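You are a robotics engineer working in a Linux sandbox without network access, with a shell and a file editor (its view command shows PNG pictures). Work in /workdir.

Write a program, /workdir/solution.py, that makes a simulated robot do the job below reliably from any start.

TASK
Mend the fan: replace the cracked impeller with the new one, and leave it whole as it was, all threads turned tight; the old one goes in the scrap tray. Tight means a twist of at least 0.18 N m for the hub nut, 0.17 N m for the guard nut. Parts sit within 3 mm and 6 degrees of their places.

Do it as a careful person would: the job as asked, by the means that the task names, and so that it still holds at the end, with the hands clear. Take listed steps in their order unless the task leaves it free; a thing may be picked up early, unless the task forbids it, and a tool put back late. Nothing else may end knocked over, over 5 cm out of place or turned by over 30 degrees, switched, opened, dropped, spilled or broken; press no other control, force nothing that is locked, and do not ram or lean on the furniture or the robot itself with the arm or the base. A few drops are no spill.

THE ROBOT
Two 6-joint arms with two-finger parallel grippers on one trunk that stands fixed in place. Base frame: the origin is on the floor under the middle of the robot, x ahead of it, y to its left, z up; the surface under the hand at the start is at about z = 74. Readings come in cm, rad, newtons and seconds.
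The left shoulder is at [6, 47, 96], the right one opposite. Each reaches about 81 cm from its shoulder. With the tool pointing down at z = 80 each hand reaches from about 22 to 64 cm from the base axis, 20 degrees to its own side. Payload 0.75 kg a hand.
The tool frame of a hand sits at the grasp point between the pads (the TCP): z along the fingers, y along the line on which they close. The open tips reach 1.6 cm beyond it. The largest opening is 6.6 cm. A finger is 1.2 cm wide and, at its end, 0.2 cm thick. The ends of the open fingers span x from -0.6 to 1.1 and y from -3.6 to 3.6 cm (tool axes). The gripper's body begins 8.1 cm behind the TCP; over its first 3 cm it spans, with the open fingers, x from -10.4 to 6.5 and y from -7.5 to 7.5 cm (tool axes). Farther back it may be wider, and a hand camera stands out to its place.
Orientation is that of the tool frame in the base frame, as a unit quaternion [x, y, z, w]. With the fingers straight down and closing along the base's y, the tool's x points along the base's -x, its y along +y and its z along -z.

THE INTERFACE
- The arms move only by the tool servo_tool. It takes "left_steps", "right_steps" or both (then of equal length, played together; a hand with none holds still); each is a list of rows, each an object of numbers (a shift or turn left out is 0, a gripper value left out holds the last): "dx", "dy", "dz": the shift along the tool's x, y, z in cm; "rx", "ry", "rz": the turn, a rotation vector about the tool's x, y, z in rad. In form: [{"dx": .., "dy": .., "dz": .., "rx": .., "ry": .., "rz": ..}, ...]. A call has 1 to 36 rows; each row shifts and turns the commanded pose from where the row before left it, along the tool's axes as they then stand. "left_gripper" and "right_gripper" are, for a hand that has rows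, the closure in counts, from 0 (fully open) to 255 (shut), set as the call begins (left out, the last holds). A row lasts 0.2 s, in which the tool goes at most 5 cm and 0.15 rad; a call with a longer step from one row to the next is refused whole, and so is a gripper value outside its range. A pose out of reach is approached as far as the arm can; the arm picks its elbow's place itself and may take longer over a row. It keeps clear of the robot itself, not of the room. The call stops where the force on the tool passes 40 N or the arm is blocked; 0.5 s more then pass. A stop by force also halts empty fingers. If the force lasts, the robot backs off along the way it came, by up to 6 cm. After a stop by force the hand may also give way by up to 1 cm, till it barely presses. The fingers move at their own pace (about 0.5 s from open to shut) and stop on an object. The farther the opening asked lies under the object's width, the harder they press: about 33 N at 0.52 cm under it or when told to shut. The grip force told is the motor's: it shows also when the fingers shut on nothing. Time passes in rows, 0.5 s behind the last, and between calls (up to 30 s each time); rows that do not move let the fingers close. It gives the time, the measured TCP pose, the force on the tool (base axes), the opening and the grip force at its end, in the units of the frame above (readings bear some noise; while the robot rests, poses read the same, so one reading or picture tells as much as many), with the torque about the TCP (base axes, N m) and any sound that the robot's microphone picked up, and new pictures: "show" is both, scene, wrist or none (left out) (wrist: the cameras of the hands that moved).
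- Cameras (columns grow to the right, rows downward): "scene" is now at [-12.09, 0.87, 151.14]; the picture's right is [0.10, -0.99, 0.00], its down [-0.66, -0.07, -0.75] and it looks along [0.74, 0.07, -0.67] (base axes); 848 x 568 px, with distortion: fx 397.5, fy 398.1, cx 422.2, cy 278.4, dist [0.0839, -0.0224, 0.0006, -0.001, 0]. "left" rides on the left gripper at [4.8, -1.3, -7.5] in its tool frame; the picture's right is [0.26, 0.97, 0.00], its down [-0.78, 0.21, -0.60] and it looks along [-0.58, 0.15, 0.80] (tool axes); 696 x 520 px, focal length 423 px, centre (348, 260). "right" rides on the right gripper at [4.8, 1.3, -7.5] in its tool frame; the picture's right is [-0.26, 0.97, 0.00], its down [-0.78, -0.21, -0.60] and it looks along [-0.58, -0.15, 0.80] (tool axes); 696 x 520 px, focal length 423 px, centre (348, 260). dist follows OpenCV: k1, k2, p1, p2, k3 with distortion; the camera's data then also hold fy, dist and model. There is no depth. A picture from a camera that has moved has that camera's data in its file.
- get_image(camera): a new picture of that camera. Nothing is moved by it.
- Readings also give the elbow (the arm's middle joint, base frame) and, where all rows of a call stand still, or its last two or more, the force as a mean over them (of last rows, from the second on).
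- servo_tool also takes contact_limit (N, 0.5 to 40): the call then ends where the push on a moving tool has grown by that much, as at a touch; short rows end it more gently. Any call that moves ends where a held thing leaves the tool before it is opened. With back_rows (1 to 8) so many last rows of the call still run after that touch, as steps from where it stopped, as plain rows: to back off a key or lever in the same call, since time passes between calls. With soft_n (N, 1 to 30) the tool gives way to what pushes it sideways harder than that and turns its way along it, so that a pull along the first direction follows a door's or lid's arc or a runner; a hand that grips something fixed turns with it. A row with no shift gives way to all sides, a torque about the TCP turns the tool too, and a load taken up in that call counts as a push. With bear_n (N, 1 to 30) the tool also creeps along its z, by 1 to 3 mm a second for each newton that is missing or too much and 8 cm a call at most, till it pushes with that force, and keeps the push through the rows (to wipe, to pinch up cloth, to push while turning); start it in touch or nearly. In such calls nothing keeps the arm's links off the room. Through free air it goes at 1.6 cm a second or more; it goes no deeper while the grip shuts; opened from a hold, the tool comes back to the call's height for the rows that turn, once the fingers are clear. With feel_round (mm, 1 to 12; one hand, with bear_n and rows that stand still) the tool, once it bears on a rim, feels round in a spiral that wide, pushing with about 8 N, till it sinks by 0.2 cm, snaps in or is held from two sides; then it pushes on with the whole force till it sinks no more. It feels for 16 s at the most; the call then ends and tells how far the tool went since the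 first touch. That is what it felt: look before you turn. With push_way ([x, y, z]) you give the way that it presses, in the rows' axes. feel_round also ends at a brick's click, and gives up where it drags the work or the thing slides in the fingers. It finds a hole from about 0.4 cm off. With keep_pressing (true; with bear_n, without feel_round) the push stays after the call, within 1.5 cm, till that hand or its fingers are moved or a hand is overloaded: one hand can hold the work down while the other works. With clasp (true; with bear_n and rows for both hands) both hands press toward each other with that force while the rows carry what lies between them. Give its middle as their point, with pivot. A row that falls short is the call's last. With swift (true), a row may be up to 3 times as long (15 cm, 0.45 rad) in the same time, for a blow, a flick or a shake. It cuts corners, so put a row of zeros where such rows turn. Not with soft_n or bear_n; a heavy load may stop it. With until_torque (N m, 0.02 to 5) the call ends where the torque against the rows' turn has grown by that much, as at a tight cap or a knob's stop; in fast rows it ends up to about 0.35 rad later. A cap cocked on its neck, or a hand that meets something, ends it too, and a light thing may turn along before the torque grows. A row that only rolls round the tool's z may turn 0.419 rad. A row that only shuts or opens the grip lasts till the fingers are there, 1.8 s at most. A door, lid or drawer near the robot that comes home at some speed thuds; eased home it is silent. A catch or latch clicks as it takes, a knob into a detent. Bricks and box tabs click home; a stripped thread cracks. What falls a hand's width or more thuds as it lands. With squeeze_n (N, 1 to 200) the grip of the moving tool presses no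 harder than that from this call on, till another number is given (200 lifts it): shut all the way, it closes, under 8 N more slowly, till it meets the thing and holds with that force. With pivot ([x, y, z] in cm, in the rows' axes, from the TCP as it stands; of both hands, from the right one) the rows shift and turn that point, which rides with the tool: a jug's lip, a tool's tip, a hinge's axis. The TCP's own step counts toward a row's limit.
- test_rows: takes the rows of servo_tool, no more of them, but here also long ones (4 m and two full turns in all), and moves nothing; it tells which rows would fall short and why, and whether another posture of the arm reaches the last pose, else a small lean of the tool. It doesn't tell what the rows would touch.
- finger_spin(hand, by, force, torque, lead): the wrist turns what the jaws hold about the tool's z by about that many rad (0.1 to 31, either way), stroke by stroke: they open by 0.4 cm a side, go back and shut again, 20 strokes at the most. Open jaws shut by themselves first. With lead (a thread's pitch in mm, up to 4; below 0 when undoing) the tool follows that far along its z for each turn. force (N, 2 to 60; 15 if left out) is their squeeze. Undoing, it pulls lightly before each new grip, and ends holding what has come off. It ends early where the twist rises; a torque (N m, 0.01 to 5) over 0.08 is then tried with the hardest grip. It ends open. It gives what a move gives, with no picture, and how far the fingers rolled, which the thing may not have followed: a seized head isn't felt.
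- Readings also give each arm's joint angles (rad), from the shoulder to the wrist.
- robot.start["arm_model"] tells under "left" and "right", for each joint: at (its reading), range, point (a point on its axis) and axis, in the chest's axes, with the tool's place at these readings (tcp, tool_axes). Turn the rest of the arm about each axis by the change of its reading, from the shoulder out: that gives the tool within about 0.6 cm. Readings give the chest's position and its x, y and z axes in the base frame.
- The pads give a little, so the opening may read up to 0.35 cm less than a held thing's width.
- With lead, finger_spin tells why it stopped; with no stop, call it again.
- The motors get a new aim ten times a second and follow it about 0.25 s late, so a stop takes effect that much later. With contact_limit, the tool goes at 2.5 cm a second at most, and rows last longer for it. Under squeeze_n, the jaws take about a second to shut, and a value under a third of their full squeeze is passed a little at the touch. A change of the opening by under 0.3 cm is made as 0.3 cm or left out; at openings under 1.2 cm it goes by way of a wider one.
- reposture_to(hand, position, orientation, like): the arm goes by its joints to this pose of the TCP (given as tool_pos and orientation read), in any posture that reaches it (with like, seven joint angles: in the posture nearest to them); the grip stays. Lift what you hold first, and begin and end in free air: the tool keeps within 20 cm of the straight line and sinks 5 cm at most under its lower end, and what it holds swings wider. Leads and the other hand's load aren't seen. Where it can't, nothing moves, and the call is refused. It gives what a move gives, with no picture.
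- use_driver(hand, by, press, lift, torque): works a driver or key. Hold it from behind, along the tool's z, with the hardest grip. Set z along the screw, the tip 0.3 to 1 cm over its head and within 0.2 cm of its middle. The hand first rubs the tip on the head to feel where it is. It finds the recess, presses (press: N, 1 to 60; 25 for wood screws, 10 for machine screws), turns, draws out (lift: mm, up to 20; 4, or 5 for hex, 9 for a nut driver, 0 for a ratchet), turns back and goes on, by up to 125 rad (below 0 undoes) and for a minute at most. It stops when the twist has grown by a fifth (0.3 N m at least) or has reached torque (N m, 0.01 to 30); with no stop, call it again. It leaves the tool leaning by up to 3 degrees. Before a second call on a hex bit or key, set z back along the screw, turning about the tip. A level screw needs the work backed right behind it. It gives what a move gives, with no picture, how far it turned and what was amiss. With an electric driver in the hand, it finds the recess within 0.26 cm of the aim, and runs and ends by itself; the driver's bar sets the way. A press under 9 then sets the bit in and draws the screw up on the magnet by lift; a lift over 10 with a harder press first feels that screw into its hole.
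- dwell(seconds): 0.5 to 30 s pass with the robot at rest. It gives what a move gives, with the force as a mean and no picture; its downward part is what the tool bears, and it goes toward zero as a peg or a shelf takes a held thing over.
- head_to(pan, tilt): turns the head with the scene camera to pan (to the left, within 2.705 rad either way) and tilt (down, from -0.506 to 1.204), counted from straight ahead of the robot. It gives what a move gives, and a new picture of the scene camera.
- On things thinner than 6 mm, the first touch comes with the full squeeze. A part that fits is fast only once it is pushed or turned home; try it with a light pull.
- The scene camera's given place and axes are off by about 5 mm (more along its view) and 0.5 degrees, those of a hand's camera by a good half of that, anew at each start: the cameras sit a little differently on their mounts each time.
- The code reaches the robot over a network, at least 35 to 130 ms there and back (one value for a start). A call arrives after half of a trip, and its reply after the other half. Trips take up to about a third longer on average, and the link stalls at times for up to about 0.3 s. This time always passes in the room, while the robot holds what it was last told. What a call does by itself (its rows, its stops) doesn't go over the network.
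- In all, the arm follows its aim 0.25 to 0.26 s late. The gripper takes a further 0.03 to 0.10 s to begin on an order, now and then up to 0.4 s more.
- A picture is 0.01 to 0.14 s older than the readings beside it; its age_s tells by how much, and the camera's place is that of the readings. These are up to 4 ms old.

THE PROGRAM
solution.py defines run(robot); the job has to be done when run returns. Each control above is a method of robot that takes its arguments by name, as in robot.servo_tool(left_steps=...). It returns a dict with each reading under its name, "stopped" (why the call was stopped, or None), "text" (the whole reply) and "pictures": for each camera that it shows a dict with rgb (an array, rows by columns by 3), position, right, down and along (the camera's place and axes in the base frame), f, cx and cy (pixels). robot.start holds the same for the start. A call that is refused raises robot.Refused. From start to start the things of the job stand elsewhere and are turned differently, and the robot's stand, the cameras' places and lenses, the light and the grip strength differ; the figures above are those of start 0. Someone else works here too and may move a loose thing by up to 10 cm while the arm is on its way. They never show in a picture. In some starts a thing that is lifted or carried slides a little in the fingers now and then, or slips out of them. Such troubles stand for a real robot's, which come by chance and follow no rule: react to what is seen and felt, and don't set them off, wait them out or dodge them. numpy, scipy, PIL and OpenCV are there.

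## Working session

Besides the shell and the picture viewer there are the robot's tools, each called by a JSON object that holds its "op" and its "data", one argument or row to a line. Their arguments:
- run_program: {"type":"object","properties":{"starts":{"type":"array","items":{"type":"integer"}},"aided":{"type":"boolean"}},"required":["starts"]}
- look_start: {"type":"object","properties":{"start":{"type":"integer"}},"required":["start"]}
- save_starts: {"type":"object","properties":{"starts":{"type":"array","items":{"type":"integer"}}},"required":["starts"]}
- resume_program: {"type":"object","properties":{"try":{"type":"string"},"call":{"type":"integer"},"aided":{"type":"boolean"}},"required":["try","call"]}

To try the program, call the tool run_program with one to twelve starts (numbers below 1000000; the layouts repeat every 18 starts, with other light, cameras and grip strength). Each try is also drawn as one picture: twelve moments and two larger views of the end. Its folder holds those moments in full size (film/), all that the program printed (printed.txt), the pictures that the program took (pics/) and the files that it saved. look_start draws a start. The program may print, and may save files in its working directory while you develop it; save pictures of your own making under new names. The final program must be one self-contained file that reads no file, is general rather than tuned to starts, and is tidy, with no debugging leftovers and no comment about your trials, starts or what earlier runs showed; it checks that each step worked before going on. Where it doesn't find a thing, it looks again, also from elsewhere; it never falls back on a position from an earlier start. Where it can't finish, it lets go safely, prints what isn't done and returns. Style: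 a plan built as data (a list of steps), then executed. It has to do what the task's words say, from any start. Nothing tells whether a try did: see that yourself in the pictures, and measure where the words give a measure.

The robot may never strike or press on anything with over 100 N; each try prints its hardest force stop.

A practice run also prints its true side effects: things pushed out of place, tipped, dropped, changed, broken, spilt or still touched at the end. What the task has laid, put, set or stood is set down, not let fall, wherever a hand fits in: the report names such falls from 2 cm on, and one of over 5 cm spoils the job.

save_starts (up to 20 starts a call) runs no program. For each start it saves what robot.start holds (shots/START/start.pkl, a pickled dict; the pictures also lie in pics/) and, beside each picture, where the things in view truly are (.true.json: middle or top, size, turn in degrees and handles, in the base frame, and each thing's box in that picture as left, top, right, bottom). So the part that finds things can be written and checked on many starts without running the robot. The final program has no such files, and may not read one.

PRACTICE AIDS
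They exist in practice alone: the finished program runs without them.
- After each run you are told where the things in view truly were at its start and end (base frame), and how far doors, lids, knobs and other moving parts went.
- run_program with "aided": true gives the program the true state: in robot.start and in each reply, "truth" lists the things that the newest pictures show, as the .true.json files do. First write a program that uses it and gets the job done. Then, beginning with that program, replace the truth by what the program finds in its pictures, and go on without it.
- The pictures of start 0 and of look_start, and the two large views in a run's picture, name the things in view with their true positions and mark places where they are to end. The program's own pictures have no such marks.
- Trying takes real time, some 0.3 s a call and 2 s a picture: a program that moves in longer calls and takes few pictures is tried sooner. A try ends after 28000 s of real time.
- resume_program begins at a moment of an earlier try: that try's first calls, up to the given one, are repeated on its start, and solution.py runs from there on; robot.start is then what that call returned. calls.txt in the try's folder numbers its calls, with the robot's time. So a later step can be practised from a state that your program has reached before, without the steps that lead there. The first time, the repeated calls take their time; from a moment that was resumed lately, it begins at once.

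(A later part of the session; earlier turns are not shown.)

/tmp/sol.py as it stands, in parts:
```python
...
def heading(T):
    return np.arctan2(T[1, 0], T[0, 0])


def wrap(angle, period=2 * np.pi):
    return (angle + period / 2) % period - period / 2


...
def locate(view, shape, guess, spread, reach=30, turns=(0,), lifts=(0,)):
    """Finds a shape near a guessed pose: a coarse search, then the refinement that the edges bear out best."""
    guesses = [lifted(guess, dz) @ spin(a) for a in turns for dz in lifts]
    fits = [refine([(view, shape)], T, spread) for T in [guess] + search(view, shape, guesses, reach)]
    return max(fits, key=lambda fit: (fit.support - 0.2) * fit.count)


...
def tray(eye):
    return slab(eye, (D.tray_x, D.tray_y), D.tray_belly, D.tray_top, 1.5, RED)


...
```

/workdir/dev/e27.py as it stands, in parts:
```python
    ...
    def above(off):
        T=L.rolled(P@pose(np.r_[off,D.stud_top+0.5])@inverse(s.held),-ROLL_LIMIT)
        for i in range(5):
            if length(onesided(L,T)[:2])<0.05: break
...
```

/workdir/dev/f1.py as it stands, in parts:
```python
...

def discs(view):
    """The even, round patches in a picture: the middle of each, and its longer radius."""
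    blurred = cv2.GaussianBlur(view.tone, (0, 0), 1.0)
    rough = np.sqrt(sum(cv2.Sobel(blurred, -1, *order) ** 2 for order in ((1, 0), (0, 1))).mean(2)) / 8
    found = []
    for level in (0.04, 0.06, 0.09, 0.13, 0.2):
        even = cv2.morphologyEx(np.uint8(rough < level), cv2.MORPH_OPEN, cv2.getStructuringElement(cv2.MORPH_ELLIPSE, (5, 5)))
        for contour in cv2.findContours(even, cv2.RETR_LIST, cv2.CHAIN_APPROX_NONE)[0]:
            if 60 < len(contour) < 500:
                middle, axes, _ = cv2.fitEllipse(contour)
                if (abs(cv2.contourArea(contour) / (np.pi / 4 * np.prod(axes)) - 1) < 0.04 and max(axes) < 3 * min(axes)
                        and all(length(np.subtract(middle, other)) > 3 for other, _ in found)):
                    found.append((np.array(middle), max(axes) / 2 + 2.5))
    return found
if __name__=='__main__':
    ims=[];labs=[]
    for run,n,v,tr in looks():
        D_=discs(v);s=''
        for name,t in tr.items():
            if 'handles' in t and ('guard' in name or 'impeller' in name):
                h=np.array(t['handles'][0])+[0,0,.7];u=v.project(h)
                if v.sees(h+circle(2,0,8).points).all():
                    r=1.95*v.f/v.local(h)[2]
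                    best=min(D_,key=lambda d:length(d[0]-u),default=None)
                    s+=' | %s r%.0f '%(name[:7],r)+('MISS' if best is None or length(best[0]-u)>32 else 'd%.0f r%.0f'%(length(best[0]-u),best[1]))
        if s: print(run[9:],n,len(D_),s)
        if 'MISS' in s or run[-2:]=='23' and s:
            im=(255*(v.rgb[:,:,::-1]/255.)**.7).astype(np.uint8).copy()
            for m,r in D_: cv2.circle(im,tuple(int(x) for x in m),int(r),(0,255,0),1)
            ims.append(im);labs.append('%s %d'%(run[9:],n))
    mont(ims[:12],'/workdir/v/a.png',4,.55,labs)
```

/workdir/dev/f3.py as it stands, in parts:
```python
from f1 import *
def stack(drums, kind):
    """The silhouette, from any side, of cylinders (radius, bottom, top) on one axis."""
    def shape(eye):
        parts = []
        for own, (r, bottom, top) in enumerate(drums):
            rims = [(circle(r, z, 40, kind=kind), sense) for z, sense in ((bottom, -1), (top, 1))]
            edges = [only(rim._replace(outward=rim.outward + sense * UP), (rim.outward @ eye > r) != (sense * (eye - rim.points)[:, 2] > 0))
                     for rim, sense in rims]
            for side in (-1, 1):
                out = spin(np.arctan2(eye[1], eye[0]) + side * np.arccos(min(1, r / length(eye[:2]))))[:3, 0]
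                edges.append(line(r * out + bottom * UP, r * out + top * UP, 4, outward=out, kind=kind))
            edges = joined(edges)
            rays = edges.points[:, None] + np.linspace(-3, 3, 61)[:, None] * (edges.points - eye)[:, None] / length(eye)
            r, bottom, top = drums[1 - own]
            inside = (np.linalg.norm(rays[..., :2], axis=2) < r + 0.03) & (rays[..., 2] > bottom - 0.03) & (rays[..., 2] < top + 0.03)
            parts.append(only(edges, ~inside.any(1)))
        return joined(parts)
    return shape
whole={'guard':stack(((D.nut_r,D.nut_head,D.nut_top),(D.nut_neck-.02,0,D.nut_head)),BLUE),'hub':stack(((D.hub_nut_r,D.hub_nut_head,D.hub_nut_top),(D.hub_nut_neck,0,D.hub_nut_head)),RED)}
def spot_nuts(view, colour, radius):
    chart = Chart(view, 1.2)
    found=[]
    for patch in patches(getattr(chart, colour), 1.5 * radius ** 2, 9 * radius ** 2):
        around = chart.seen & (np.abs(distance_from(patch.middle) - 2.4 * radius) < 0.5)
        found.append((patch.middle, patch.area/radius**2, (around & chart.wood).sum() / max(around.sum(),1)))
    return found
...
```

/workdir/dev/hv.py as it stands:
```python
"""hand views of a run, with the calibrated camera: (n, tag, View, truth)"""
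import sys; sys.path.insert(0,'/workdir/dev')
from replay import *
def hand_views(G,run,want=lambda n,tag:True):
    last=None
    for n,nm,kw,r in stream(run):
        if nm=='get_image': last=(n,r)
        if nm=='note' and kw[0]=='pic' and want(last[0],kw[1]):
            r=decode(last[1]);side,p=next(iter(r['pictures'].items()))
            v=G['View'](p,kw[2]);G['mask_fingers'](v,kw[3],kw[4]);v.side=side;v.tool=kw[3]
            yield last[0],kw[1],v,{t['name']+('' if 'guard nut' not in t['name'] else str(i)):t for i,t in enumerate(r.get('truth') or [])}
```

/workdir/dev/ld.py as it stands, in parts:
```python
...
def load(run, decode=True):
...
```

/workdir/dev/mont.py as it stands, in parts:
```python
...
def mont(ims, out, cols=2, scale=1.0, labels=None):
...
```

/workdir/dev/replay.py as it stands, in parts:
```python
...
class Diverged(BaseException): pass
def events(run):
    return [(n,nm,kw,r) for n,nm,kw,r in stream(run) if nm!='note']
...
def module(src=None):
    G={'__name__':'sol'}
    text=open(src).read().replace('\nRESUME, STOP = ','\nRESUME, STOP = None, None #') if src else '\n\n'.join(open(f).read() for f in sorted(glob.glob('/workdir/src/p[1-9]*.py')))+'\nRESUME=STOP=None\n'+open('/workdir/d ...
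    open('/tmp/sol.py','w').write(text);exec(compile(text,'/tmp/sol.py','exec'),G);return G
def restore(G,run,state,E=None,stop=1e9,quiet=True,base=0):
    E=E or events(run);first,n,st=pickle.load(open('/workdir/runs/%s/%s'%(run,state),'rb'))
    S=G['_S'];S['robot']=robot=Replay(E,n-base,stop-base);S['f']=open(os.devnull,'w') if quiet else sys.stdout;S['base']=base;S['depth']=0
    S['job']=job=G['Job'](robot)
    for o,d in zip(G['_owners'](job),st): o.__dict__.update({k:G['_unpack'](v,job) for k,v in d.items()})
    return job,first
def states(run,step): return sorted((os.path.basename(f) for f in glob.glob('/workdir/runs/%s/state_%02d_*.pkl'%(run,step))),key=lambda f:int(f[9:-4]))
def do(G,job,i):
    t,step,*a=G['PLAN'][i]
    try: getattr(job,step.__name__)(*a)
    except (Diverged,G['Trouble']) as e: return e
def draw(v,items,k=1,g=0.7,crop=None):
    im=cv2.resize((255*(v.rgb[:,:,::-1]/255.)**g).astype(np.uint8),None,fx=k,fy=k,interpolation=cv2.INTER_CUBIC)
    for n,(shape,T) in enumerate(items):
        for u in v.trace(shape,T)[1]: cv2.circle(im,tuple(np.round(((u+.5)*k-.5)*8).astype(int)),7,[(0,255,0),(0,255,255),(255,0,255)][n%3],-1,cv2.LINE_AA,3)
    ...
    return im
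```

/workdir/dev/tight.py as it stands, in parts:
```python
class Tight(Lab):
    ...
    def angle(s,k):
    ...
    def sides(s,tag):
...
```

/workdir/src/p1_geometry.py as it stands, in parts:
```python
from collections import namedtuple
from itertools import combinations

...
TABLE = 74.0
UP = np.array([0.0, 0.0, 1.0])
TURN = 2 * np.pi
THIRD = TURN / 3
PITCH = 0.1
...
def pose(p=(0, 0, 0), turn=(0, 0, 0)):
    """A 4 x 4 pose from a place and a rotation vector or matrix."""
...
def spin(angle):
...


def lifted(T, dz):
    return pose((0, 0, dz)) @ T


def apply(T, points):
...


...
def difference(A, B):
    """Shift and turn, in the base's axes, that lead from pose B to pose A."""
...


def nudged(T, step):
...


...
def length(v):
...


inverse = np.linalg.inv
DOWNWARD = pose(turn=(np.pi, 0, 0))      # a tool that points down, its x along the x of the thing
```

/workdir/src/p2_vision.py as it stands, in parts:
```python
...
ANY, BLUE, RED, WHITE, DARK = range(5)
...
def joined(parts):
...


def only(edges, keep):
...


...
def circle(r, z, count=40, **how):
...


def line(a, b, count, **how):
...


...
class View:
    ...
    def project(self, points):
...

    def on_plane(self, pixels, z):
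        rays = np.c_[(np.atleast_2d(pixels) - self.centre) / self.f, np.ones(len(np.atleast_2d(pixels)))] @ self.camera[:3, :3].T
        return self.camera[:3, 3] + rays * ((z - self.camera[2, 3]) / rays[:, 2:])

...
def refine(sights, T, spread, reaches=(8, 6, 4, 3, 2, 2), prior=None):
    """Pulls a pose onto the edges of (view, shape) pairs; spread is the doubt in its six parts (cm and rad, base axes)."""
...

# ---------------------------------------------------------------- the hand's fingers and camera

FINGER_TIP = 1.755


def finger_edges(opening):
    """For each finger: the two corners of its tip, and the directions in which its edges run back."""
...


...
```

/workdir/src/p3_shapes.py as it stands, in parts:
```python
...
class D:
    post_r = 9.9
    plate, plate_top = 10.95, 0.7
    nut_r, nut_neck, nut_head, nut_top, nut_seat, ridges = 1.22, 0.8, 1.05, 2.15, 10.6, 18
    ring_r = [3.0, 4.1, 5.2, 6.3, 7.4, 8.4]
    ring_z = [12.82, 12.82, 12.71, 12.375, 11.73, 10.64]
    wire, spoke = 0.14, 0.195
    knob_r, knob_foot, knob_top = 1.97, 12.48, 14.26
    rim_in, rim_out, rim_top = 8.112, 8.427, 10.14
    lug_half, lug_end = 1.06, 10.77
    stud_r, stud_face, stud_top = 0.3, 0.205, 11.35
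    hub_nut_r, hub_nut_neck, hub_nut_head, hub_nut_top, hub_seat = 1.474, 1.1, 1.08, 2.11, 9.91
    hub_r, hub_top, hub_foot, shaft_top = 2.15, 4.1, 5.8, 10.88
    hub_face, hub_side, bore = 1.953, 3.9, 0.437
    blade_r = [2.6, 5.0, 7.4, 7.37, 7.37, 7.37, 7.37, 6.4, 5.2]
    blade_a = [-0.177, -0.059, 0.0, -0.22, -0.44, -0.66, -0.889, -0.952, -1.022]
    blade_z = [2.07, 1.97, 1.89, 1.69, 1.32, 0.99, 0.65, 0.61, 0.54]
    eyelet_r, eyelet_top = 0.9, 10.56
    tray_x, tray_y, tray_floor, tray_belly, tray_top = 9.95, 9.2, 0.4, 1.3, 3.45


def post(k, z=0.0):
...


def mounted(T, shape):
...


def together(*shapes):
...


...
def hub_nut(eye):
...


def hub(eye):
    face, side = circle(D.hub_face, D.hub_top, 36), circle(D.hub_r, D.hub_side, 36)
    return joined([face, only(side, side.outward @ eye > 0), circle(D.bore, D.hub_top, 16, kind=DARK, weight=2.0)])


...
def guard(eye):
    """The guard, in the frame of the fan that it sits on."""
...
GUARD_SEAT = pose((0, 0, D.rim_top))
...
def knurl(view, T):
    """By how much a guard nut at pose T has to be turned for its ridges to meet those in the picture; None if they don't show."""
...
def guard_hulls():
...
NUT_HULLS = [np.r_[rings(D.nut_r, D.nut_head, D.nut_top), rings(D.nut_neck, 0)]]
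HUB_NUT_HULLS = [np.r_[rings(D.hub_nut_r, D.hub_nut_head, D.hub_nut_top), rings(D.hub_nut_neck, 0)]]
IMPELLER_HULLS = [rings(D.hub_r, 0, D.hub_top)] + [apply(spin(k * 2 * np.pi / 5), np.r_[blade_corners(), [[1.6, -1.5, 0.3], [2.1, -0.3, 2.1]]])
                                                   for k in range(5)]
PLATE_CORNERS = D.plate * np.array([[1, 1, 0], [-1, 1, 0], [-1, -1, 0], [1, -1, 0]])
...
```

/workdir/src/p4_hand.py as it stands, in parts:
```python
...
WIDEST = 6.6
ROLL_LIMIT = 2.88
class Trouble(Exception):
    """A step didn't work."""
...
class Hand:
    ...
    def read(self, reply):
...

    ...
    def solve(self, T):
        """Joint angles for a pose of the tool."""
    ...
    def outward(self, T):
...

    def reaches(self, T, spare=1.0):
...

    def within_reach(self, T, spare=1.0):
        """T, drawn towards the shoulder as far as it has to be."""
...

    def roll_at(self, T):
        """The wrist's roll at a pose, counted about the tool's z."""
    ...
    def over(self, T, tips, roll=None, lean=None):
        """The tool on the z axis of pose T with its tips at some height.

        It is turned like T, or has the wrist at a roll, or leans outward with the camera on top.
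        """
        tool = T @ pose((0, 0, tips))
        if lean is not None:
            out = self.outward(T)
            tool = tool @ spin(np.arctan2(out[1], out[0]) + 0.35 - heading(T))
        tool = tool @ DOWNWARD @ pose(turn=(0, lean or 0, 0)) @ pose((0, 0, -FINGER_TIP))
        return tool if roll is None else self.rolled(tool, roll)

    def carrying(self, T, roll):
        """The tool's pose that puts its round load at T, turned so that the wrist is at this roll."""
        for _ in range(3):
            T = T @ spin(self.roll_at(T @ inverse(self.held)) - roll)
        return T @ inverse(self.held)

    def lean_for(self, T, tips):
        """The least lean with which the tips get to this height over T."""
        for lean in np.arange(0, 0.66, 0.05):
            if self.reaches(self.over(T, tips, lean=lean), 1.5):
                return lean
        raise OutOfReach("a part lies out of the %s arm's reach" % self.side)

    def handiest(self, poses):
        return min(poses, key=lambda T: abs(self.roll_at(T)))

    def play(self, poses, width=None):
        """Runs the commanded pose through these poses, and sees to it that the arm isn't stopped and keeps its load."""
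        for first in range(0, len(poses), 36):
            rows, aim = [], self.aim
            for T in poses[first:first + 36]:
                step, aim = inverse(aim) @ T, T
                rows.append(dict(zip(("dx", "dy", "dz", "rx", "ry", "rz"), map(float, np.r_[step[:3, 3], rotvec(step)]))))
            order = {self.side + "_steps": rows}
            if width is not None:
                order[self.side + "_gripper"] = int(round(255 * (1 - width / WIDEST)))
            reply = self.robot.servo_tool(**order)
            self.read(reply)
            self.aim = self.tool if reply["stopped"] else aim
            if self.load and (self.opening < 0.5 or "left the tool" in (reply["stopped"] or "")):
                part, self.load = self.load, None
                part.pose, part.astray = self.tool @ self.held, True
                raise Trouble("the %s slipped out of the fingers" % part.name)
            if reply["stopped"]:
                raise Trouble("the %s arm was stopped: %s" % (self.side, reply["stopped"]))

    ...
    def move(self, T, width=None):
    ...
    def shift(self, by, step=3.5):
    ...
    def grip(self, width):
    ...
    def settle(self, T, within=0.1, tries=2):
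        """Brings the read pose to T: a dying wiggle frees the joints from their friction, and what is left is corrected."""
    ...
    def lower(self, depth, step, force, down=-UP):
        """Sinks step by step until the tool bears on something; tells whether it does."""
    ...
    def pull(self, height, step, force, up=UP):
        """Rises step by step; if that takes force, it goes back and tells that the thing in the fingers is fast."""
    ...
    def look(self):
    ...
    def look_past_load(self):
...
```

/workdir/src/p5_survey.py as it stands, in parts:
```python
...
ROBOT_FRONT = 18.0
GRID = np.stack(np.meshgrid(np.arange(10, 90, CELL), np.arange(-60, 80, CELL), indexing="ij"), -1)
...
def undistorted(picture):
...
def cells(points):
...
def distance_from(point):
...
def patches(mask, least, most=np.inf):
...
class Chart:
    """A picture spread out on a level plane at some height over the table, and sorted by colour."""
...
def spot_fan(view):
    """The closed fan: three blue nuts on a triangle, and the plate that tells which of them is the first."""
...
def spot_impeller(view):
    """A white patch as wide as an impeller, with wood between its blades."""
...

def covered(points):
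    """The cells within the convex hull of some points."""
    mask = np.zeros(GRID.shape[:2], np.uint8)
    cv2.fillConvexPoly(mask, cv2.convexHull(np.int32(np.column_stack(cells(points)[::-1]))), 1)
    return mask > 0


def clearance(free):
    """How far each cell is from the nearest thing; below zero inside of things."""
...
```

```bash
cd /workdir && cat > dev/f5.py <<'E'
from hv import *
G=module();globals().update({k:v for k,v in G.items() if not k.startswith('__')})
import re
ims=[];labs=[]
for s in (20,21,22,24,25,26,27,29,30,31):
    run='053_start%d'%s;E=events(run)
    job,_=restore(G,run,states(run,13)[0],E);seen=[];keep={}
    st=job.sight_tray
    def hook(view):
        h=job.right
        if not h.load: keep['head']=job.tray.copy();return st(view)
        keep['empty']=job.tray.copy();keep['v']=view;raise Diverged()
    job.sight_tray=hook;do(G,job,13);v=keep['v'];H=keep['head']
    fit=locate(v,tray,H,(1,1,1,.03,.03,.1),60,(-.07,0,.07,np.pi/2-.07,np.pi/2,np.pi/2+.07),(-1,0,1))
    print(s,'sup %.2f n%d'%(fit.support,fit.count),'vs empty',(fit.pose-keep['empty'])[:3,3],'head',(H-keep['empty'])[:3,3],'hd %.0f'%np.degrees(wrap(heading(fit.pose)-heading(keep['empty']),np.pi)))
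    im=draw(v,[(tray,fit.pose)]);im[v.masked>0]//=2;ims.append(im);labs.append(s)
mont(ims,'/workdir/v/a.png',5,.45,labs)
E
cd dev; python3 f5.py
```

```text
20 sup 1.00 n27 vs empty [-0.07  0.03 -0.19] head [ 0.34 -1.13 -0.03] hd -0
21 sup 0.84 n31 vs empty [ 0.59 -0.85 -0.71] head [ 1.08 -0.3   0.29] hd -89
22 sup 0.53 n38 vs empty [-2.51  0.46  0.67] head [0.48 0.55 0.34] hd -87Traceback (most recent call last):
  File "/workdir/dev/f5.py", line 13, in <module>
    job.sight_tray=hook;do(G,job,13);v=keep['v'];H=keep['head']
                                       ~~~~^^^^^
KeyError: 'v'
```

View /workdir/v/a.png

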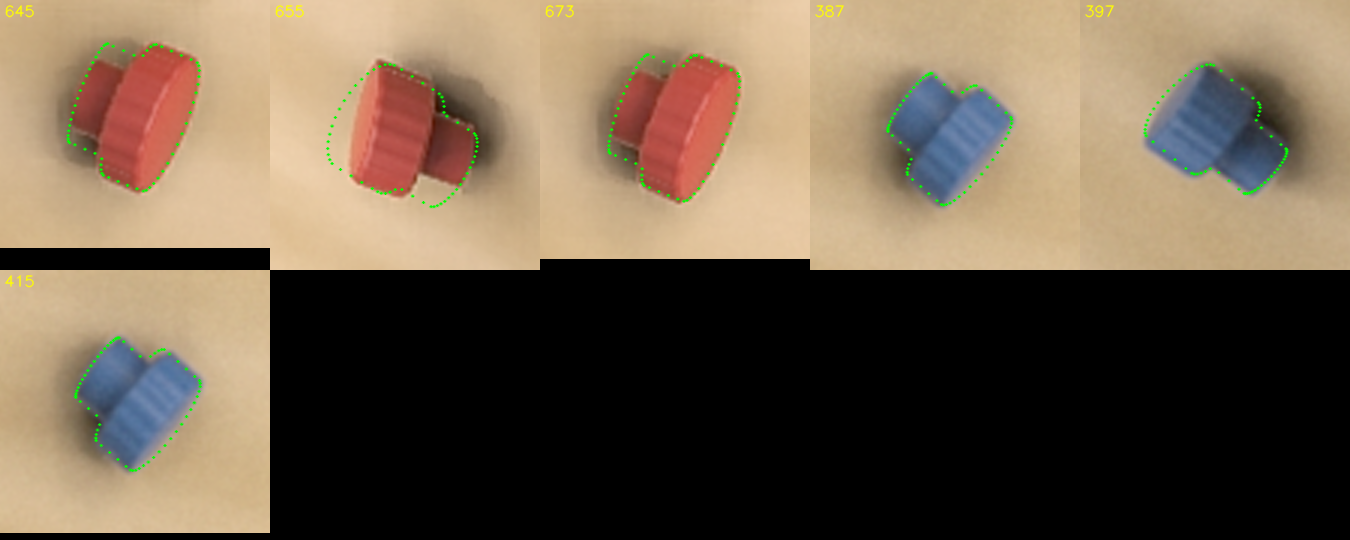

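```bash
cd /workdir && rm -rf src_053 && cp -r src src_053 && python3 - <<'E'
import re
def sub(path, old, new, count=1):
    s=open(path).read(); assert s.count(old)>=1,(path,old[:60]); open(path,'w').write(s.replace(old,new,count))

sub('src/p1_geometry.py','from itertools import combinations','from itertools import chain, combinations, product')
sub('src/p1_geometry.py','''def lifted(T, dz):''','''def tip(angle):
    return pose(turn=(0, angle, 0))


def lifted(T, dz):''')

# ---- vision
sub('src/p2_vision.py','''

# ---------------------------------------------------------------- the hand's fingers and camera
''','''

def discs(view):
    """The even, round patches of a picture: the middle of each, and its longer radius."""
    blurred = cv2.GaussianBlur(view.tone, (0, 0), 1.0)
    rough = np.sqrt(sum(cv2.Sobel(blurred, -1, *order) ** 2 for order in ((1, 0), (0, 1))).mean(2)) / 8
    found = []
    for level in (0.04, 0.06, 0.09, 0.13, 0.2):
        even = cv2.morphologyEx(np.uint8(rough < level), cv2.MORPH_OPEN, cv2.getStructuringElement(cv2.MORPH_ELLIPSE, (5, 5)))
        for contour in cv2.findContours(even, cv2.RETR_LIST, cv2.CHAIN_APPROX_NONE)[0]:
            if 60 < len(contour) < 500:
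                middle, axes, _ = cv2.fitEllipse(contour)
                oval = abs(cv2.contourArea(contour) - np.pi / 4 * np.prod(axes)) < 0.03 * np.prod(axes) and max(axes) < 3 * min(axes)
                if oval and all(length(other - middle) > 3 for other, _ in found):
                    found.append((np.array(middle), max(axes) / 2 + 2.5))
    return found


def rank(view, edges, poses):
    """How well an outline runs along the picture's edges and wires, at each of many poses."""
    slope = (cv2.Sobel(view.tone, -1, 1, 0) + 1j * cv2.Sobel(view.tone, -1, 0, 1)) / 8
    grain, energy = (ndimage.gaussian_filter(x.mean(2), 2.0) for x in (slope ** 2, np.abs(slope) ** 2))
    grain = -grain / (energy + 0.02) * (view.masked == 0)
    scores = []
    for some in np.array_split(poses, len(poses) // 500 + 1):
        pixels, ahead = (view.project(points @ some[:, :3, :3].transpose(0, 2, 1) + some[:, None, :3, 3])
                         for points in (edges.points, edges.points + 0.01 * edges.tangents))
        x, y = np.moveaxis(np.clip(np.round(pixels).astype(int), 0, np.array(grain.shape[::-1]) - 1), -1, 0)
        scores.append((grain[y, x] * np.exp(-2j * np.angle((ahead - pixels) @ (1, 1j)))).real @ edges.weight)
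    return np.concatenate(scores)


def tumbled(view, shape, top, place):
    """Fits a shape that may be tilted in any way; the middle of its top, at this height over its foot, shows at a place."""
    eye, edges, chance = view.camera[:3, 3], shape(200 * UP), np.random.default_rng(0)

    def poses(x):                                            # tilt (2), heading, distance, shift (3)
        T = np.tile(np.eye(4), (len(x), 1, 1))
        T[:, :3, :3] = (Rotation.from_rotvec(x[:, :3] * (1, 1, 0)) * Rotation.from_rotvec(x[:, :3] * UP)).as_matrix()
        T[:, :3, 3] = place + x[:, 3:4] * (place - eye) + x[:, 4:] - top * T[:, :3, 2]
        return T

    x = chance.uniform(-1, 1, (12000, 7)) * (1.2, 1.2, np.pi, 0.15, 0.1, 0.1, 0.1)
    for spread in (1, 0.6, 0.3):
        best = x[np.argsort(-rank(view, edges, poses(x)))[:20]]
        x = np.r_[best, best.repeat(100, 0) + spread * chance.normal(size=(2000, 7)) * (0.07, 0.07, 0.2, 0.02, 0.07, 0.07, 0.07)]
    return max((refine([(view, shape)], T, (1, 1, 1, 0.1, 0.1, 0.1)) for T in poses(best[:5])), key=lambda fit: fit.support)


# ---------------------------------------------------------------- the hand's fingers and camera
''')
s=open('src/p2_vision.py').read().rstrip('\n')+'''


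def hand_points(opening):
    """Points on the outside of the fingers, the gripper's body and the wrist."""
    points = [corner + back * way for front, rear_tip, thickness, outer, rear in finger_edges(opening) for back in (0, 1, 2, 4, 6, 8)
              for corner, way in ((front + thickness, outer), (rear_tip, rear))]
    body = product(np.linspace(-10.4, 6.5, 7), np.linspace(-7.5, 7.5, 6), (-8.1, -11))
    return np.array(points + list(body) + list(product((-5, 0, 5), (-5, 0, 5), (-15, -20))))
'''
open('src/p2_vision.py','w').write(s)
sub('src/p2_vision.py','''    def on_plane(self, pixels, z):
        rays = np.c_[(np.atleast_2d(pixels) - self.centre) / self.f, np.ones(len(np.atleast_2d(pixels)))] @ self.camera[:3, :3].T
''','''    def rays(self, pixels):
        pixels = np.atleast_2d(pixels)
        return np.c_[(pixels - self.centre) / self.f, np.ones(len(pixels))] @ self.camera[:3, :3].T

    def on_plane(self, pixels, z):
        rays = self.rays(pixels)
''')

# ---- shapes
sub('src/p3_shapes.py','1.474, 1.1, 1.08, 2.11, 9.91','1.474, 0.78, 1.08, 2.11, 9.91')
sub('src/p3_shapes.py','''def hub(eye):''','''def stack(drums, kind):
    """The silhouette, from any side, of two cylinders (radius, bottom, top) on one axis."""
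    def shape(eye):
        parts = []
        for (r, bottom, top), other in zip(drums, drums[::-1]):
            edges = []
            for z, sense in ((bottom, -1), (top, 1)):
                rim = circle(r, z, 40, kind=kind)
                edges.append(only(rim._replace(outward=rim.outward + sense * UP), (rim.outward @ eye > r) != (sense * (eye[2] - z) > 0)))
                out = spin(np.arctan2(eye[1], eye[0]) + sense * np.arccos(r / max(r, length(eye[:2]))))[:3, 0]
                edges.append(line(r * out + bottom * UP, r * out + top * UP, 4, outward=out, kind=kind))
            edges = joined(edges)
            rays = edges.points[:, None] + np.linspace(-3, 3, 61)[:, None] * (edges.points - eye)[:, None] / length(eye)
            beyond = np.max([np.linalg.norm(rays[..., :2], axis=2) - other[0], other[1] - rays[..., 2], rays[..., 2] - other[2]], 0)
            parts.append(only(edges, beyond.min(1) > 0.03))
        return joined(parts)
    return shape


fallen_guard_nut = stack(((D.nut_r, D.nut_head, D.nut_top), (D.nut_neck, 0, D.nut_head)), BLUE)
fallen_hub_nut = stack(((D.hub_nut_r, D.hub_nut_head, D.hub_nut_top), (D.hub_nut_neck, 0, D.hub_nut_head)), RED)


def hub(eye):''')
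sub('src/p3_shapes.py','= 1.22, 0.8, 1.05','= 1.22, 0.78, 1.05')

# ---- hand
sub('src/p4_hand.py','''DOWNWARD @ pose(turn=(0, lean or 0, 0)) @''','''DOWNWARD @ tip(lean or 0) @''')
sub('src/p4_hand.py','''    def carrying(self, T, roll):
        """The tool's pose that puts its round load at T, turned so that the wrist is at this roll."""
        for _ in range(3):
            T = T @ spin(self.roll_at(T @ inverse(self.held)) - roll)
        return T @ inverse(self.held)
''','''    def carrying(self, T, roll):
        """The upright tool's pose that puts its round load at T, turned so that the wrist is at this roll."""
        for _ in range(3):
            T = T @ spin(self.roll_at(T @ inverse(self.held)) - roll)
        return T @ inverse(self.held)

    def strain(self, T):
        """How ill a pose and the way down to it suit the arm: 0 if well, and endless if they can't be had."""
        try:
            joints = np.array([self.solve(P) for P in (pose(self.outward(T)) @ T, T, self.within_reach(lifted(T, 12)))])
        except OutOfReach:
            return np.inf
        swivel, bend, roll = joints[:, 3:].T
        if np.abs(roll).max() > ROLL_LIMIT or np.ptp(roll) > 1.5 or np.abs(swivel).max() > 1.3 or not 0.25 < bend.min() < bend.max() < 2.1:
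            return np.inf
        return 2 * max(0.6 - bend.min(), 0)
''')
sub('src/p4_hand.py','''    def handiest(self, poses):
        return min(poses, key=lambda T: abs(self.roll_at(T)))

''','')
sub('src/p4_hand.py','''                part.pose, part.astray = self.tool @ self.held, True
''','''                part.pose, part.astray = self.tool @ self.held, True
''')

# ---- survey
sub('src/p5_survey.py','''def covered(points):''','''def spot_nuts(view, colour, radius, height):
    """The patches of a colour that are as large as a nut would be at this height."""
    chart = Chart(view, height + 1.2)
    return [patch.middle for patch in patches(chart.blue if colour == BLUE else chart.red, 2.2 * radius ** 2, 9 * radius ** 2)]


def covered(points):''')
E
cat > src/p6_bench.py <<'E'
# ---------------------------------------------------------------- the bench: finding, taking and setting down

FAN_DOUBT = (1, 1, 1, 0.06, 0.06, 0.1)
NEAR_DOUBT = (0.5, 0.5, 0.5, 0.02, 0.02, 0.04)
PART_DOUBT = (0.6, 0.6, 0.6, 0.05, 0.05, 0.1)
NUT_DOUBT = (0.4, 0.4, 0.3, 0.001, 0.001, 0.001)
RESTS = {"left": (28, 52, 102), "right": (30, -38, 102)}
LOOKOUTS = {"left": [(40, 45, 100), (38, 22, 100), (52, 35, 100)], "right": [(38, -22, 100), (35, -3, 100)]}
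TABLE_MIDDLE = np.array([45, 15, TABLE])
PAD_MIDDLE = pose((0.07, 0, 0))

# outlines: upright and fallen; width: the opening that holds it; gape: the opening that goes round it;
# tips: their height over its foot in the grip; slant: the tilt at which a fallen nut rests
Kind = namedtuple("Kind", "outlines hulls width gape tips top radius colour slant")
GUARD_NUT = Kind((guard_nut, fallen_guard_nut), NUT_HULLS, 2.3, 3.2, 1.25, D.nut_top, D.nut_r, BLUE, 1.19)
HUB_NUT = Kind((hub_nut, fallen_hub_nut), HUB_NUT_HULLS, 2.8, 4.0, 1.1, D.hub_nut_top, D.hub_nut_r, RED, 1.0)
IMPELLER = Kind((impeller, impeller), IMPELLER_HULLS, 4.28, 5.6, 2.9, D.hub_top, 7.5, ANY, None)
GUARD = Kind((loose_guard, loose_guard), guard_hulls(), 3.78, 5.2, 3.26, D.knob_top - D.rim_top, 10.8, DARK, None)


class Part:
    """A part of the fan. Its seat is given in the fan's frame; a nut's angles are counted from there, anticlockwise."""

    def __init__(self, name, kind, seat, fitted=True, angle=0.0):
        self.__dict__.update(kind._asdict())
        self.name, self.kind, self.seat, self.fitted = name, kind, seat, fitted
        self.is_nut = kind.slant is not None
        self.pose, self.astray = None, False
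        self.hold = None                                     # the tool's pose in its frame, where the usual grip can't be had
        self.angle = self.snug = self.easy = angle           # where it is turned to, where it bears, and where it last ran easily
        self.awkward = 0                                     # the higher, the less is known of where a nut's corners are

    @property
    def shape(self):
        return self.outlines[self.hold is not None]

    @property
    def doubt(self):
        return NUT_DOUBT if self.is_nut and self.hold is None else PART_DOUBT

    @property
    def slack(self):
        return self.angle - self.snug

    @property
    def place(self):
        return self.seat @ pose((0, 0, PITCH * self.slack / TURN), (0, 0, self.angle))


def found(fit, what, least=0.5):
    if fit.support < least or fit.count < 8:
        raise Trouble("the %s doesn't show where it should be" % what)
    return fit.pose


def intrusion(relief, T, opening):
    """How deep the hand at pose T would reach into things."""
    points = apply(T, hand_points(opening))
    return max((relief[cells(points)] - points[:, 2]).max(), 0)


class Bench:
    def __init__(self, robot):
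        self.robot = robot
        self.left, self.right = Hand(robot, "left"), Hand(robot, "right")
        self.nuts = [Part("guard nut", GUARD_NUT, post(k, D.nut_seat), angle=-k * THIRD) for k in range(3)]
        self.guard = Part("guard", GUARD, GUARD_SEAT)
        self.hub_nut = Part("hub nut", HUB_NUT, pose((0, 0, D.hub_seat)))
        self.old = Part("cracked impeller", IMPELLER, pose((0, 0, D.hub_foot)))
        self.new = Part("new impeller", IMPELLER, self.old.seat, fitted=False)
        self.parts = self.nuts + [self.guard, self.hub_nut, self.old, self.new]
        self.fan = self.home = self.tray = self.free = self.tall = self.bearing = None
        self.skew = np.zeros(3)                              # from the head's chart to the left arm's readings
        camera = robot.start["pictures"]["scene"]
        now, wanted = np.array(camera["along"]), TABLE_MIDDLE - camera["position"]
        self.gaze = np.array(robot.start["head pan, tilt"]) + [
            np.arctan2(wanted[1], wanted[0]) - np.arctan2(now[1], now[0]), np.arcsin(now[2]) - np.arcsin(wanted[2] / length(wanted))]

    # ---- getting about

    @property
    def floor(self):
        return TABLE if self.fan is None else max(self.fan[2, 3], TABLE - 0.5)

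    def loose(self, but):
        return [part for part in self.parts if not (part.fitted or part is but)]

    def relief(self, but):
        """How high things stand over each cell, leaving out one part."""
        heights = np.where(GRID[..., 0] < ROBOT_FRONT + 1, 7.5, 25.0 * self.tall)
        fan, posts = self.fan[:3, 3], [(self.fan @ post(k))[:3, 3] for k in range(3)]
        heights[distance_from(self.tray[:3, 3]) < 12] = D.tray_top - 0.5
        heights[distance_from(fan) < 8.6] = D.ring_z[0] if self.guard.fitted else D.rim_top
        heights[distance_from(fan) < 7.4] = D.ring_z[0] if self.guard.fitted else D.hub_foot + 2
        drums = [(fan, 2.2, D.knob_top if self.guard.fitted else D.shaft_top)] + [(place, 1.3, D.nut_seat + 2) for place in posts]
        for part in self.loose(but):
            drums += [(part.pose[:3, 3], min(part.radius, 2.2), part.top), (part.pose[:3, 3], part.radius, 0.6 * part.top)]
        for place, radius, top in drums:
            heights = np.maximum(heights, top * (distance_from(place) < radius))
        return self.floor + ndimage.maximum_filter(heights, 5)

    def handy_turn(self, hand, part, T, held, roll):
        """The turn about its axis with which a part is best put at T: clear of things, at ease, and near a roll of the wrist.

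        Gives its drawback first.
        """
        relief, options = self.relief(part), []
        for turn in np.arange(36) * TURN / 36:
            tool = T @ spin(turn) @ inverse(held)
            drawback = hand.strain(tool) + 2 * intrusion(relief, tool, part.gape)
            if drawback < np.inf:
                options.append((drawback + 0.1 * abs(hand.roll_at(tool) - roll), drawback, turn))
        return min(options)[1:] if options else (np.inf, 0.0)

    def travel(self, hand, T, width=None):
        upended = any(part.astray or part.hold is not None for part in self.parts if not part.is_nut)
        hand.travel(T, self.floor + (26 if upended else 21.5 if hand.load is self.guard else 19.5), width)

    def rest(self, hand):
        T = hand.over(pose(RESTS[hand.side]), 0, 0.0)
        if hand.load:
            T = pose(np.r_[RESTS[hand.side][:2], TABLE + 22])
            T = T @ spin(self.handy_turn(hand, hand.load, T, hand.held, hand.wrist)[1]) @ inverse(hand.held)
        if length(difference(T, nudged(hand.aim, -hand.lag))) > 0.1:
            self.travel(hand, T)

    def views(self):
        """Pictures of the table: from the head with the arms aside, then from the hands."""
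        for pan in (0, 0.2, -0.2):
            for hand in (self.right, self.left):
                self.rest(hand)
            yield undistorted(self.robot.head_to(pan=float(self.gaze[0] + pan), tilt=float(self.gaze[1]))["pictures"]["scene"])
        for hand in (self.left, self.right):
            for place in [] if hand.load else LOOKOUTS[hand.side]:
                for roll in (0.0, 2.6):
                    self.travel(hand, hand.over(pose(place), 0, roll), WIDEST)
                    yield hand.look()
                    if hand is self.right:
                        self.rest(hand)
            self.rest(hand)

    def seek(self, spot, what):
        for view in self.views():
            T = spot(view)
            if T is not None:
                return view, T
        raise Trouble("the %s is nowhere to be seen" % what)

    # ---- the fan

    def fan_shape(self):
        if self.guard.fitted:
            return together(plate, guard, *(mounted(nut.place, guard_nut) if nut.fitted else mounted(post(k), eyelet)
                                            for k, nut in enumerate(self.nuts)))
        if self.hub_nut.fitted:
            return together(frame, mounted(self.hub_nut.place, hub_nut))
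        return together(frame, mounted(self.old.seat, hub)) if self.old.fitted or self.new.fitted else frame

    def sight_fan(self, hand, reach=30, doubt=FAN_DOUBT, turns=(0,), lifts=(0,)):
        view = hand.look_past_load()
        self.fan = found(locate(view, self.fan_shape(), self.fan, doubt, reach, turns, lifts), "fan", 0.42)
        return view

    def spot_any_fan(self, view):
        if all(nut.fitted for nut in self.nuts):
            return spot_fan(view)
        level = pose(np.r_[self.fan[:2, 3], TABLE]) @ spin(heading(self.fan))
        reach = int(12 * view.f / length(level[:3, 3] - view.camera[:3, 3]))
        fit = locate(view, self.fan_shape(), level, (1, 1, 0.3, 0.01, 0.01, 0.1), min(reach, 150), np.arange(-0.5, 0.51, 0.1))
        return fit.pose if fit.support > 0.45 and fit.count > 100 else None

    def find_fan(self, hand):
        """Looks at the whole fan from above, and about the table if it isn't there."""
        for last in (False, True):
            self.travel(hand, hand.over(pose(self.fan[:3, 3]), 26, 0.0), GUARD_NUT.gape)
            try:
                return self.sight_fan(hand, 72, turns=(-0.08, 0, 0.08), lifts=(-1, 0, 1))
            except Trouble:
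                if last:
                    raise
                self.fan = self.seek(self.spot_any_fan, "fan")[1]

    # ---- parts that have been moved or have fallen

    def look_round(self, hand, part, place, distances):
        """Pictures of a place from several sides, each from the least distance at which the hand fits in."""
        relief, taken = self.relief(part), []
        for distance, bearing in product(distances, heading(hand.tool) + np.arange(12) * TURN / 12):
            T = pose(place) @ spin(bearing) @ DOWNWARD @ pose(-apply(hand.mount, distance * UP))
            if all(abs(wrap(bearing - other)) > 1.5 for other in taken) and intrusion(relief + 3, T, WIDEST) == 0 and hand.strain(T) < 1:
                taken.append(bearing)
                self.travel(hand, T, WIDEST)
                yield hand.look()

    def suspects(self, view, part):
        """Poses at which a picture shows something like a part, other than its fellows."""
        fellows = [self.fan @ other.place if other.fitted else other.pose for other in self.parts if other.kind is part.kind and other is not part]
        if not part.is_nut:
            tops = [view.camera[:3, 3] + view.rays(middle)[0] * view.f * D.knob_r / radius for middle, radius in discs(view)]
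            fits = [tumbled(view, part.shape, part.top, top) for top in tops if -4 < top[2] - TABLE < 24]
            poses = [fit.pose for fit in sorted(fits, key=lambda fit: -fit.support) if fit.support > 0.65 and fit.count > 100]
            flat = spot_impeller(view) if part is self.new and view.camera[2, 3] > TABLE + 60 else None
            return [T for T in poses + [flat] if T is not None and all(length((T - other)[:2, 3]) > 6 for other in fellows)]
        poses = []
        for height in (0, D.hub_foot + 2, D.ring_z[2]):
            places = spot_nuts(view, part.colour, part.radius, height)
            for other in fellows:
                seen = view.on_plane(view.project(apply(other, UP)), TABLE + height + 1.2)[0, :2]
                places.sort(key=lambda place: length(place - seen))
                places = places[1:] if places and length(places[0] - seen) < 4 else places
            poses += [pose(np.r_[place, TABLE + height]) for place in places
                      if (length(place - self.fan[:2, 3]) < 11 if height else not self.tall[cells(place)])]
        return poses

    def inspect(self, hand, part, T):
        """The pose of a part that is suspected at T, from close by; None if it isn't there. A nut is seen from two sides."""
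        tilts = (part.slant, np.pi / 2) if T[2, 3] < TABLE + 1 else np.arange(1, 6) * np.pi / 6
        supports = []
        for view in self.look_round(hand, part, apply(T, 0.6 * part.top * UP), (20, 26, 32, 38)[not part.is_nut:]):
            near = [S for S in self.suspects(view, part) if length((S - T)[:3, 3]) < 4.5]
            if near and not part.is_nut:
                return near[0]
            if near:
                T = min(near, key=lambda S: length((S - T)[:3, 3]))
                turns = [spin(heading(part.pose)), DOWNWARD] + [spin(a) @ tip(tilt) for a, tilt in product(np.arange(12) * TURN / 12, tilts)]
                fits = [refine([(view, part.outlines[1])], T @ pose(1.3 * UP) @ turn @ pose(-1.3 * UP), (1, 1, 1, 0.02, 0.02, 0.2)) for turn in turns]
                supports.append([fit.support for fit in fits])
            if len(supports) == 2:
                break
        if supports and np.mean(supports, 0).max() > 0.6:
            return fits[np.mean(supports, 0).argmax()].pose

    def hunt(self, hand, part):
        """Finds a part that has gone astray, and a grip for it."""
        last, tried = np.r_[part.pose[:2, 3], TABLE + 3], []
        for view in chain(self.look_round(hand, part, last, (34, 40)), self.views()):
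            for T in sorted(self.suspects(view, part), key=lambda T: length(T[:3, 3] - last) // 3):
                if all(length((T - other)[:3, 3]) > 3 for other in tried):
                    tried.append(T)
                    T = self.inspect(hand, part, T)
                    if T is not None:
                        part.pose = T
                        self.choose_grip(hand, part)
                        part.astray, part.awkward = False, part.awkward + 1
                        return
        raise Trouble("the %s is nowhere to be seen" % part.name)

    def choose_grip(self, hand, part):
        """Keeps to the usual grip if the part stands on the table with room about it, or else finds the best other one."""
        relief, part.hold = self.relief(part), None
        if part.pose[2, 2] > 0.98 and part.pose[2, 3] < self.floor + 2.5 and hand.reaches(hand.over(part.pose, part.top + 2, lean=0.3)):
            if part is self.guard:
                part.pose = min((part.pose @ spin(k * THIRD) for k in range(3)), key=lambda T: abs(hand.roll_at(hand.over(T @ spin(self.bearing), 3))))
            T = self.grasp(hand, part, part.tips, *self.usual_grip(hand, part))
            if hand.strain(T) < np.inf and intrusion(relief, lifted(T, 0.5), part.gape) == 0:
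                return
        options = []
        for bearing, lean in product(np.arange(24) * TURN / 24, np.arange(-2.7, 0.8, 0.1) if part.is_nut else np.arange(-0.6, 0.65, 0.1)):
            hold = pose((part.tips + 0.5) * UP) @ spin(bearing) @ DOWNWARD @ tip(lean) @ pose((0.55 - FINGER_TIP) * UP) @ PAD_MIDDLE
            T = part.pose @ hold
            depth = intrusion(relief - 0.3, T, part.gape + 0.8)
            if T[2, 2] < -0.6 and depth < 2.5:
                crooked = 2 * max(-0.8 - lean, 0) + 0.2 * (lean > 0) if part.is_nut else 1.1 * abs(lean)
                options.append((np.arccos(min(1, -T[2, 2])) + 3 * depth + crooked, hold))
        for _, hold in sorted(options, key=lambda option: option[0]):
            if hand.strain(part.pose @ hold) < 0.5 and hand.reaches(part.pose @ hold @ pose(-6 * UP)):
                part.hold = hold
                return
        raise Trouble("the %s lies where it can't be got at" % part.name)

    # ---- taking parts

    def sight(self, hand, part, reach=18, turns=(0,), lifts=(0,), doubt=None):
        """Looks at a part; a guard nut's ridges correct its angle."""
        view = hand.look()
        if part.fitted and part.kind is GUARD_NUT:
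            self.fan = refine([(view, self.fan_shape())], self.fan, NEAR_DOUBT, (12, 8, 6, 4, 3, 2)).pose
            part.pose = pose(part.pose[:3, 3], (self.fan @ part.place)[:3, :3])
        fit = locate(view, part.shape, part.pose, doubt or part.doubt, reach, turns, lifts)
        part.astray = not part.fitted
        part.pose, part.astray = found(fit, part.name), False
        if part.shape is guard_nut:
            slip = knurl(view, part.pose) or 0.0
            part.pose = part.pose @ spin(slip)
            part.angle += slip * part.fitted

    def usual_grip(self, hand, part):
        """The wrist's roll and the tool's lean with which a part is taken from the table."""
        leans = part.kind is IMPELLER and part.hold is None
        return -2.8 if part.is_nut else None, hand.lean_for(part.pose, part.top + 2) if leans else None

    def grasp(self, hand, part, tips, roll=None, lean=None):
        if part.hold is not None:
            return part.pose @ part.hold @ pose((part.tips - tips) * UP)
        T = part.pose @ spin(self.bearing) if part is self.guard else part.pose
        return hand.over(T, tips, roll, lean) @ PAD_MIDDLE

    def centre(self, hand, part, tips, within, roll=None, lean=None, there=False):
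        """Brings the open fingers to the middle of a part, by sight."""
        for attempt in range(4):
            if attempt or not there:
                hand.settle(self.grasp(hand, part, tips, roll, lean), within)
            self.sight(hand, part)
            miss = difference(hand.tool, self.grasp(hand, part, tips, roll, lean))
            miss = max(length(miss[:2]), abs(miss[2]) / 1.5)
            if miss < within:
                return
        if miss > 0.4:
            raise Trouble("the fingers don't get to the middle of the %s" % part.name)

    def check_grip(self, hand, part):
        if abs(hand.opening - part.width) > 0.3:
            raise Trouble("the fingers didn't close on the %s" % part.name)

    def sight_load(self, hand):
        """Finds anew how the load sits in the fingers: it may have slid, turned, or swung between the pads."""
        part, view = hand.load, hand.look()
        turns = np.arange(-5, 6) * 0.03 if part is self.guard else (0,)
        fit = refine([(view, part.shape)], hand.tool @ hand.held, part.doubt)
        for swing in (0, 0.12, -0.12, 0.25, -0.25, 0.4, -0.4, 0.55, -0.55):
            if fit.support < 0.6 or (swing == 0 and part is self.guard):
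                guess = hand.tool @ pose(1.3 * UP) @ tip(swing) @ pose(-1.3 * UP) @ hand.held
                fit = max(fit, locate(view, part.shape, guess, part.doubt, 30, turns), key=lambda fit: (fit.support - 0.2) * fit.count)
            if part.is_nut:
                break
        T = found(fit, part.name + " in the fingers", 0.35)
        if part.shape is guard_nut:
            T = T @ spin(knurl(view, T) or 0.0)
        hand.held = inverse(hand.tool) @ T

    def lift(self, hand, part, height, step, force):
        """Lifts the gripped part; tells whether it came."""
        hand.load, hand.held = part, inverse(hand.tool) @ part.pose
        fitted, part.fitted = part.fitted, False
        if hand.pull(height, step, force, part.pose[:3, 2] if fitted else UP):
            hand.load, part.fitted = None, fitted
            return False
        if part.is_nut and part.hold is not None:
            self.right_load(hand)
        else:
            self.sight_load(hand)
        return True

    def right_load(self, hand):
        """Counts a fallen nut as upright at the lean of the hand that stands it up, or else brings it nearer to that."""
        lean = np.arctan2(hand.held[0, 2], -hand.held[2, 2])
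        lean = np.clip(lean if lean > -1.22 else lean + hand.load.slant, -0.75, 0.5)
        hand.held = pose(apply(hand.held, 1.5 * UP)) @ inverse(DOWNWARD @ tip(lean)) @ pose(-1.5 * UP)

    def pick(self, hand, part, roll=None, lean=None, height=3.0, step=1.0):
        """Takes a part that has just been seen from above."""
        self.centre(hand, part, part.top + (0.9 if part.hold is None else 1.6), 0.2, roll, lean)
        self.centre(hand, part, part.tips, 0.12, roll, lean)
        hand.grip(0)
        part.astray = not part.fitted
        self.check_grip(hand, part)
        if not self.lift(hand, part, height, step, 15):
            raise Trouble("the %s sticks" % part.name)

    def take(self, hand, part):
        """Takes a loose part, in whatever grip can be had."""
        if hand.load is part:
            return
        if part.astray:
            self.hunt(hand, part)
        usual, (roll, lean) = part.hold is None, self.usual_grip(hand, part)
        self.travel(hand, self.grasp(hand, part, part.top + 5, roll, lean), part.gape if usual else part.gape + 0.8)
        turns = (0,) if part.is_nut else np.arange(0, TURN / 5, 0.1) if lean is not None else (-0.1, 0, 0.1)
        self.sight(hand, part, 75, turns, (-1, 0, 1), (1, 1, 1) + part.doubt[3:])
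        self.pick(hand, part, roll, lean, 3.0 if usual else 7.0)

    def recover(self, part):
        """Sees to it that a loose part can be had in the usual grip."""
        if part.astray:
            self.hunt(self.left, part)
        if part.hold is not None:
            self.park(part)

    # ---- setting parts down

    def parking_spot(self, part, avoid=()):
        """A clear place on the table within the left arm's easy reach; the guard's is kept free from the first."""
        things = [(other.pose, other.radius) for other in self.loose(part)] + [(T, 3) for T in avoid]
        if part is not self.guard and self.guard.fitted and self.old.fitted:
            things.append((self.parking_spot(self.guard), GUARD.radius))
        fan = pose(-self.skew) @ self.fan
        free = self.free & ~covered(apply(fan, PLATE_CORNERS))
        for T, radius in things:
            free &= distance_from(T[:3, 3] - self.skew) > radius
        reach, apart = distance_from(self.left.shoulder - self.skew[:2]), distance_from(fan[:3, 3])
        wanted = part.radius + (6 if part.is_nut else 3)
        cost = (3 * np.maximum(wanted - clearance(free), 0) + 5 * np.maximum(23.5 - apart, 0) + 0.05 * apart
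                + 0.2 * np.maximum(np.abs(reach - 43) - 9, 0) + 5 * np.maximum(np.abs(reach - 42) - 14.5, 0))
        return pose(np.r_[GRID[np.unravel_index(cost.argmin(), cost.shape)] + self.skew[:2], self.fan[2, 3]])

    def hover(self, hand, part):
        """Carries the load to over a place that is clear and has room for the hand; gives the pose it is to have there."""
        options = []
        while len(options) < 10 and sum(drawback < 1 for drawback, _ in options) < 3:
            T = self.parking_spot(part, [T for _, T in options])
            drawback, turn = self.handy_turn(hand, part, T, hand.held, hand.wrist)
            options.append((drawback, T @ spin(turn)))
            if drawback < 1:
                self.travel(hand, lifted(options[-1][1], 6) @ inverse(hand.held))
                chart = Chart(hand.look_past_load())
                under = chart.seen & (distance_from(T[:3, 3]) < part.radius + 2)
                if (under & ~chart.wood).sum() <= 0.25 * under.sum():
                    return options[-1][1]
        T = min(options[::-1], key=lambda option: max(option[0], 1))[1]
        self.travel(hand, lifted(T, 6) @ inverse(hand.held))
        return T

    def let_go(self, hand):
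        part, hand.load = hand.load, None
        part.pose, part.astray = hand.tool @ hand.held, True
        hand.grip(part.gape)
        hand.shift((0, 0, 3.5), 1)
        if part.hold is None or not part.is_nut:
            self.sight(hand, part, 30, (0,) if part.is_nut else (-0.1, -0.05, 0, 0.05, 0.1))

    def set_down(self, hand, part):
        """Stands the load on the table, and lets go once it bears."""
        T = self.hover(hand, part)
        if not part.is_nut:
            self.sight_load(hand)
        hand.move(lifted(T, 2.5) @ inverse(hand.held))
        if not hand.lower(5.5, 0.3, 6):
            raise Trouble("the %s doesn't come to rest" % part.name)
        self.let_go(hand)

    def park(self, part):
        """Leaves a part standing on the table, where it can be had in the usual grip."""
        hand = self.left
        for _ in range(4):
            self.take(hand, part)
            self.set_down(hand, part)
            if part.astray:
                self.hunt(hand, part)
            elif part.hold is not None:
                self.choose_grip(hand, part)
            if part.hold is None:
                return
        raise Trouble("the %s doesn't stand up" % part.name)
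E
```

```text
(no output)
```

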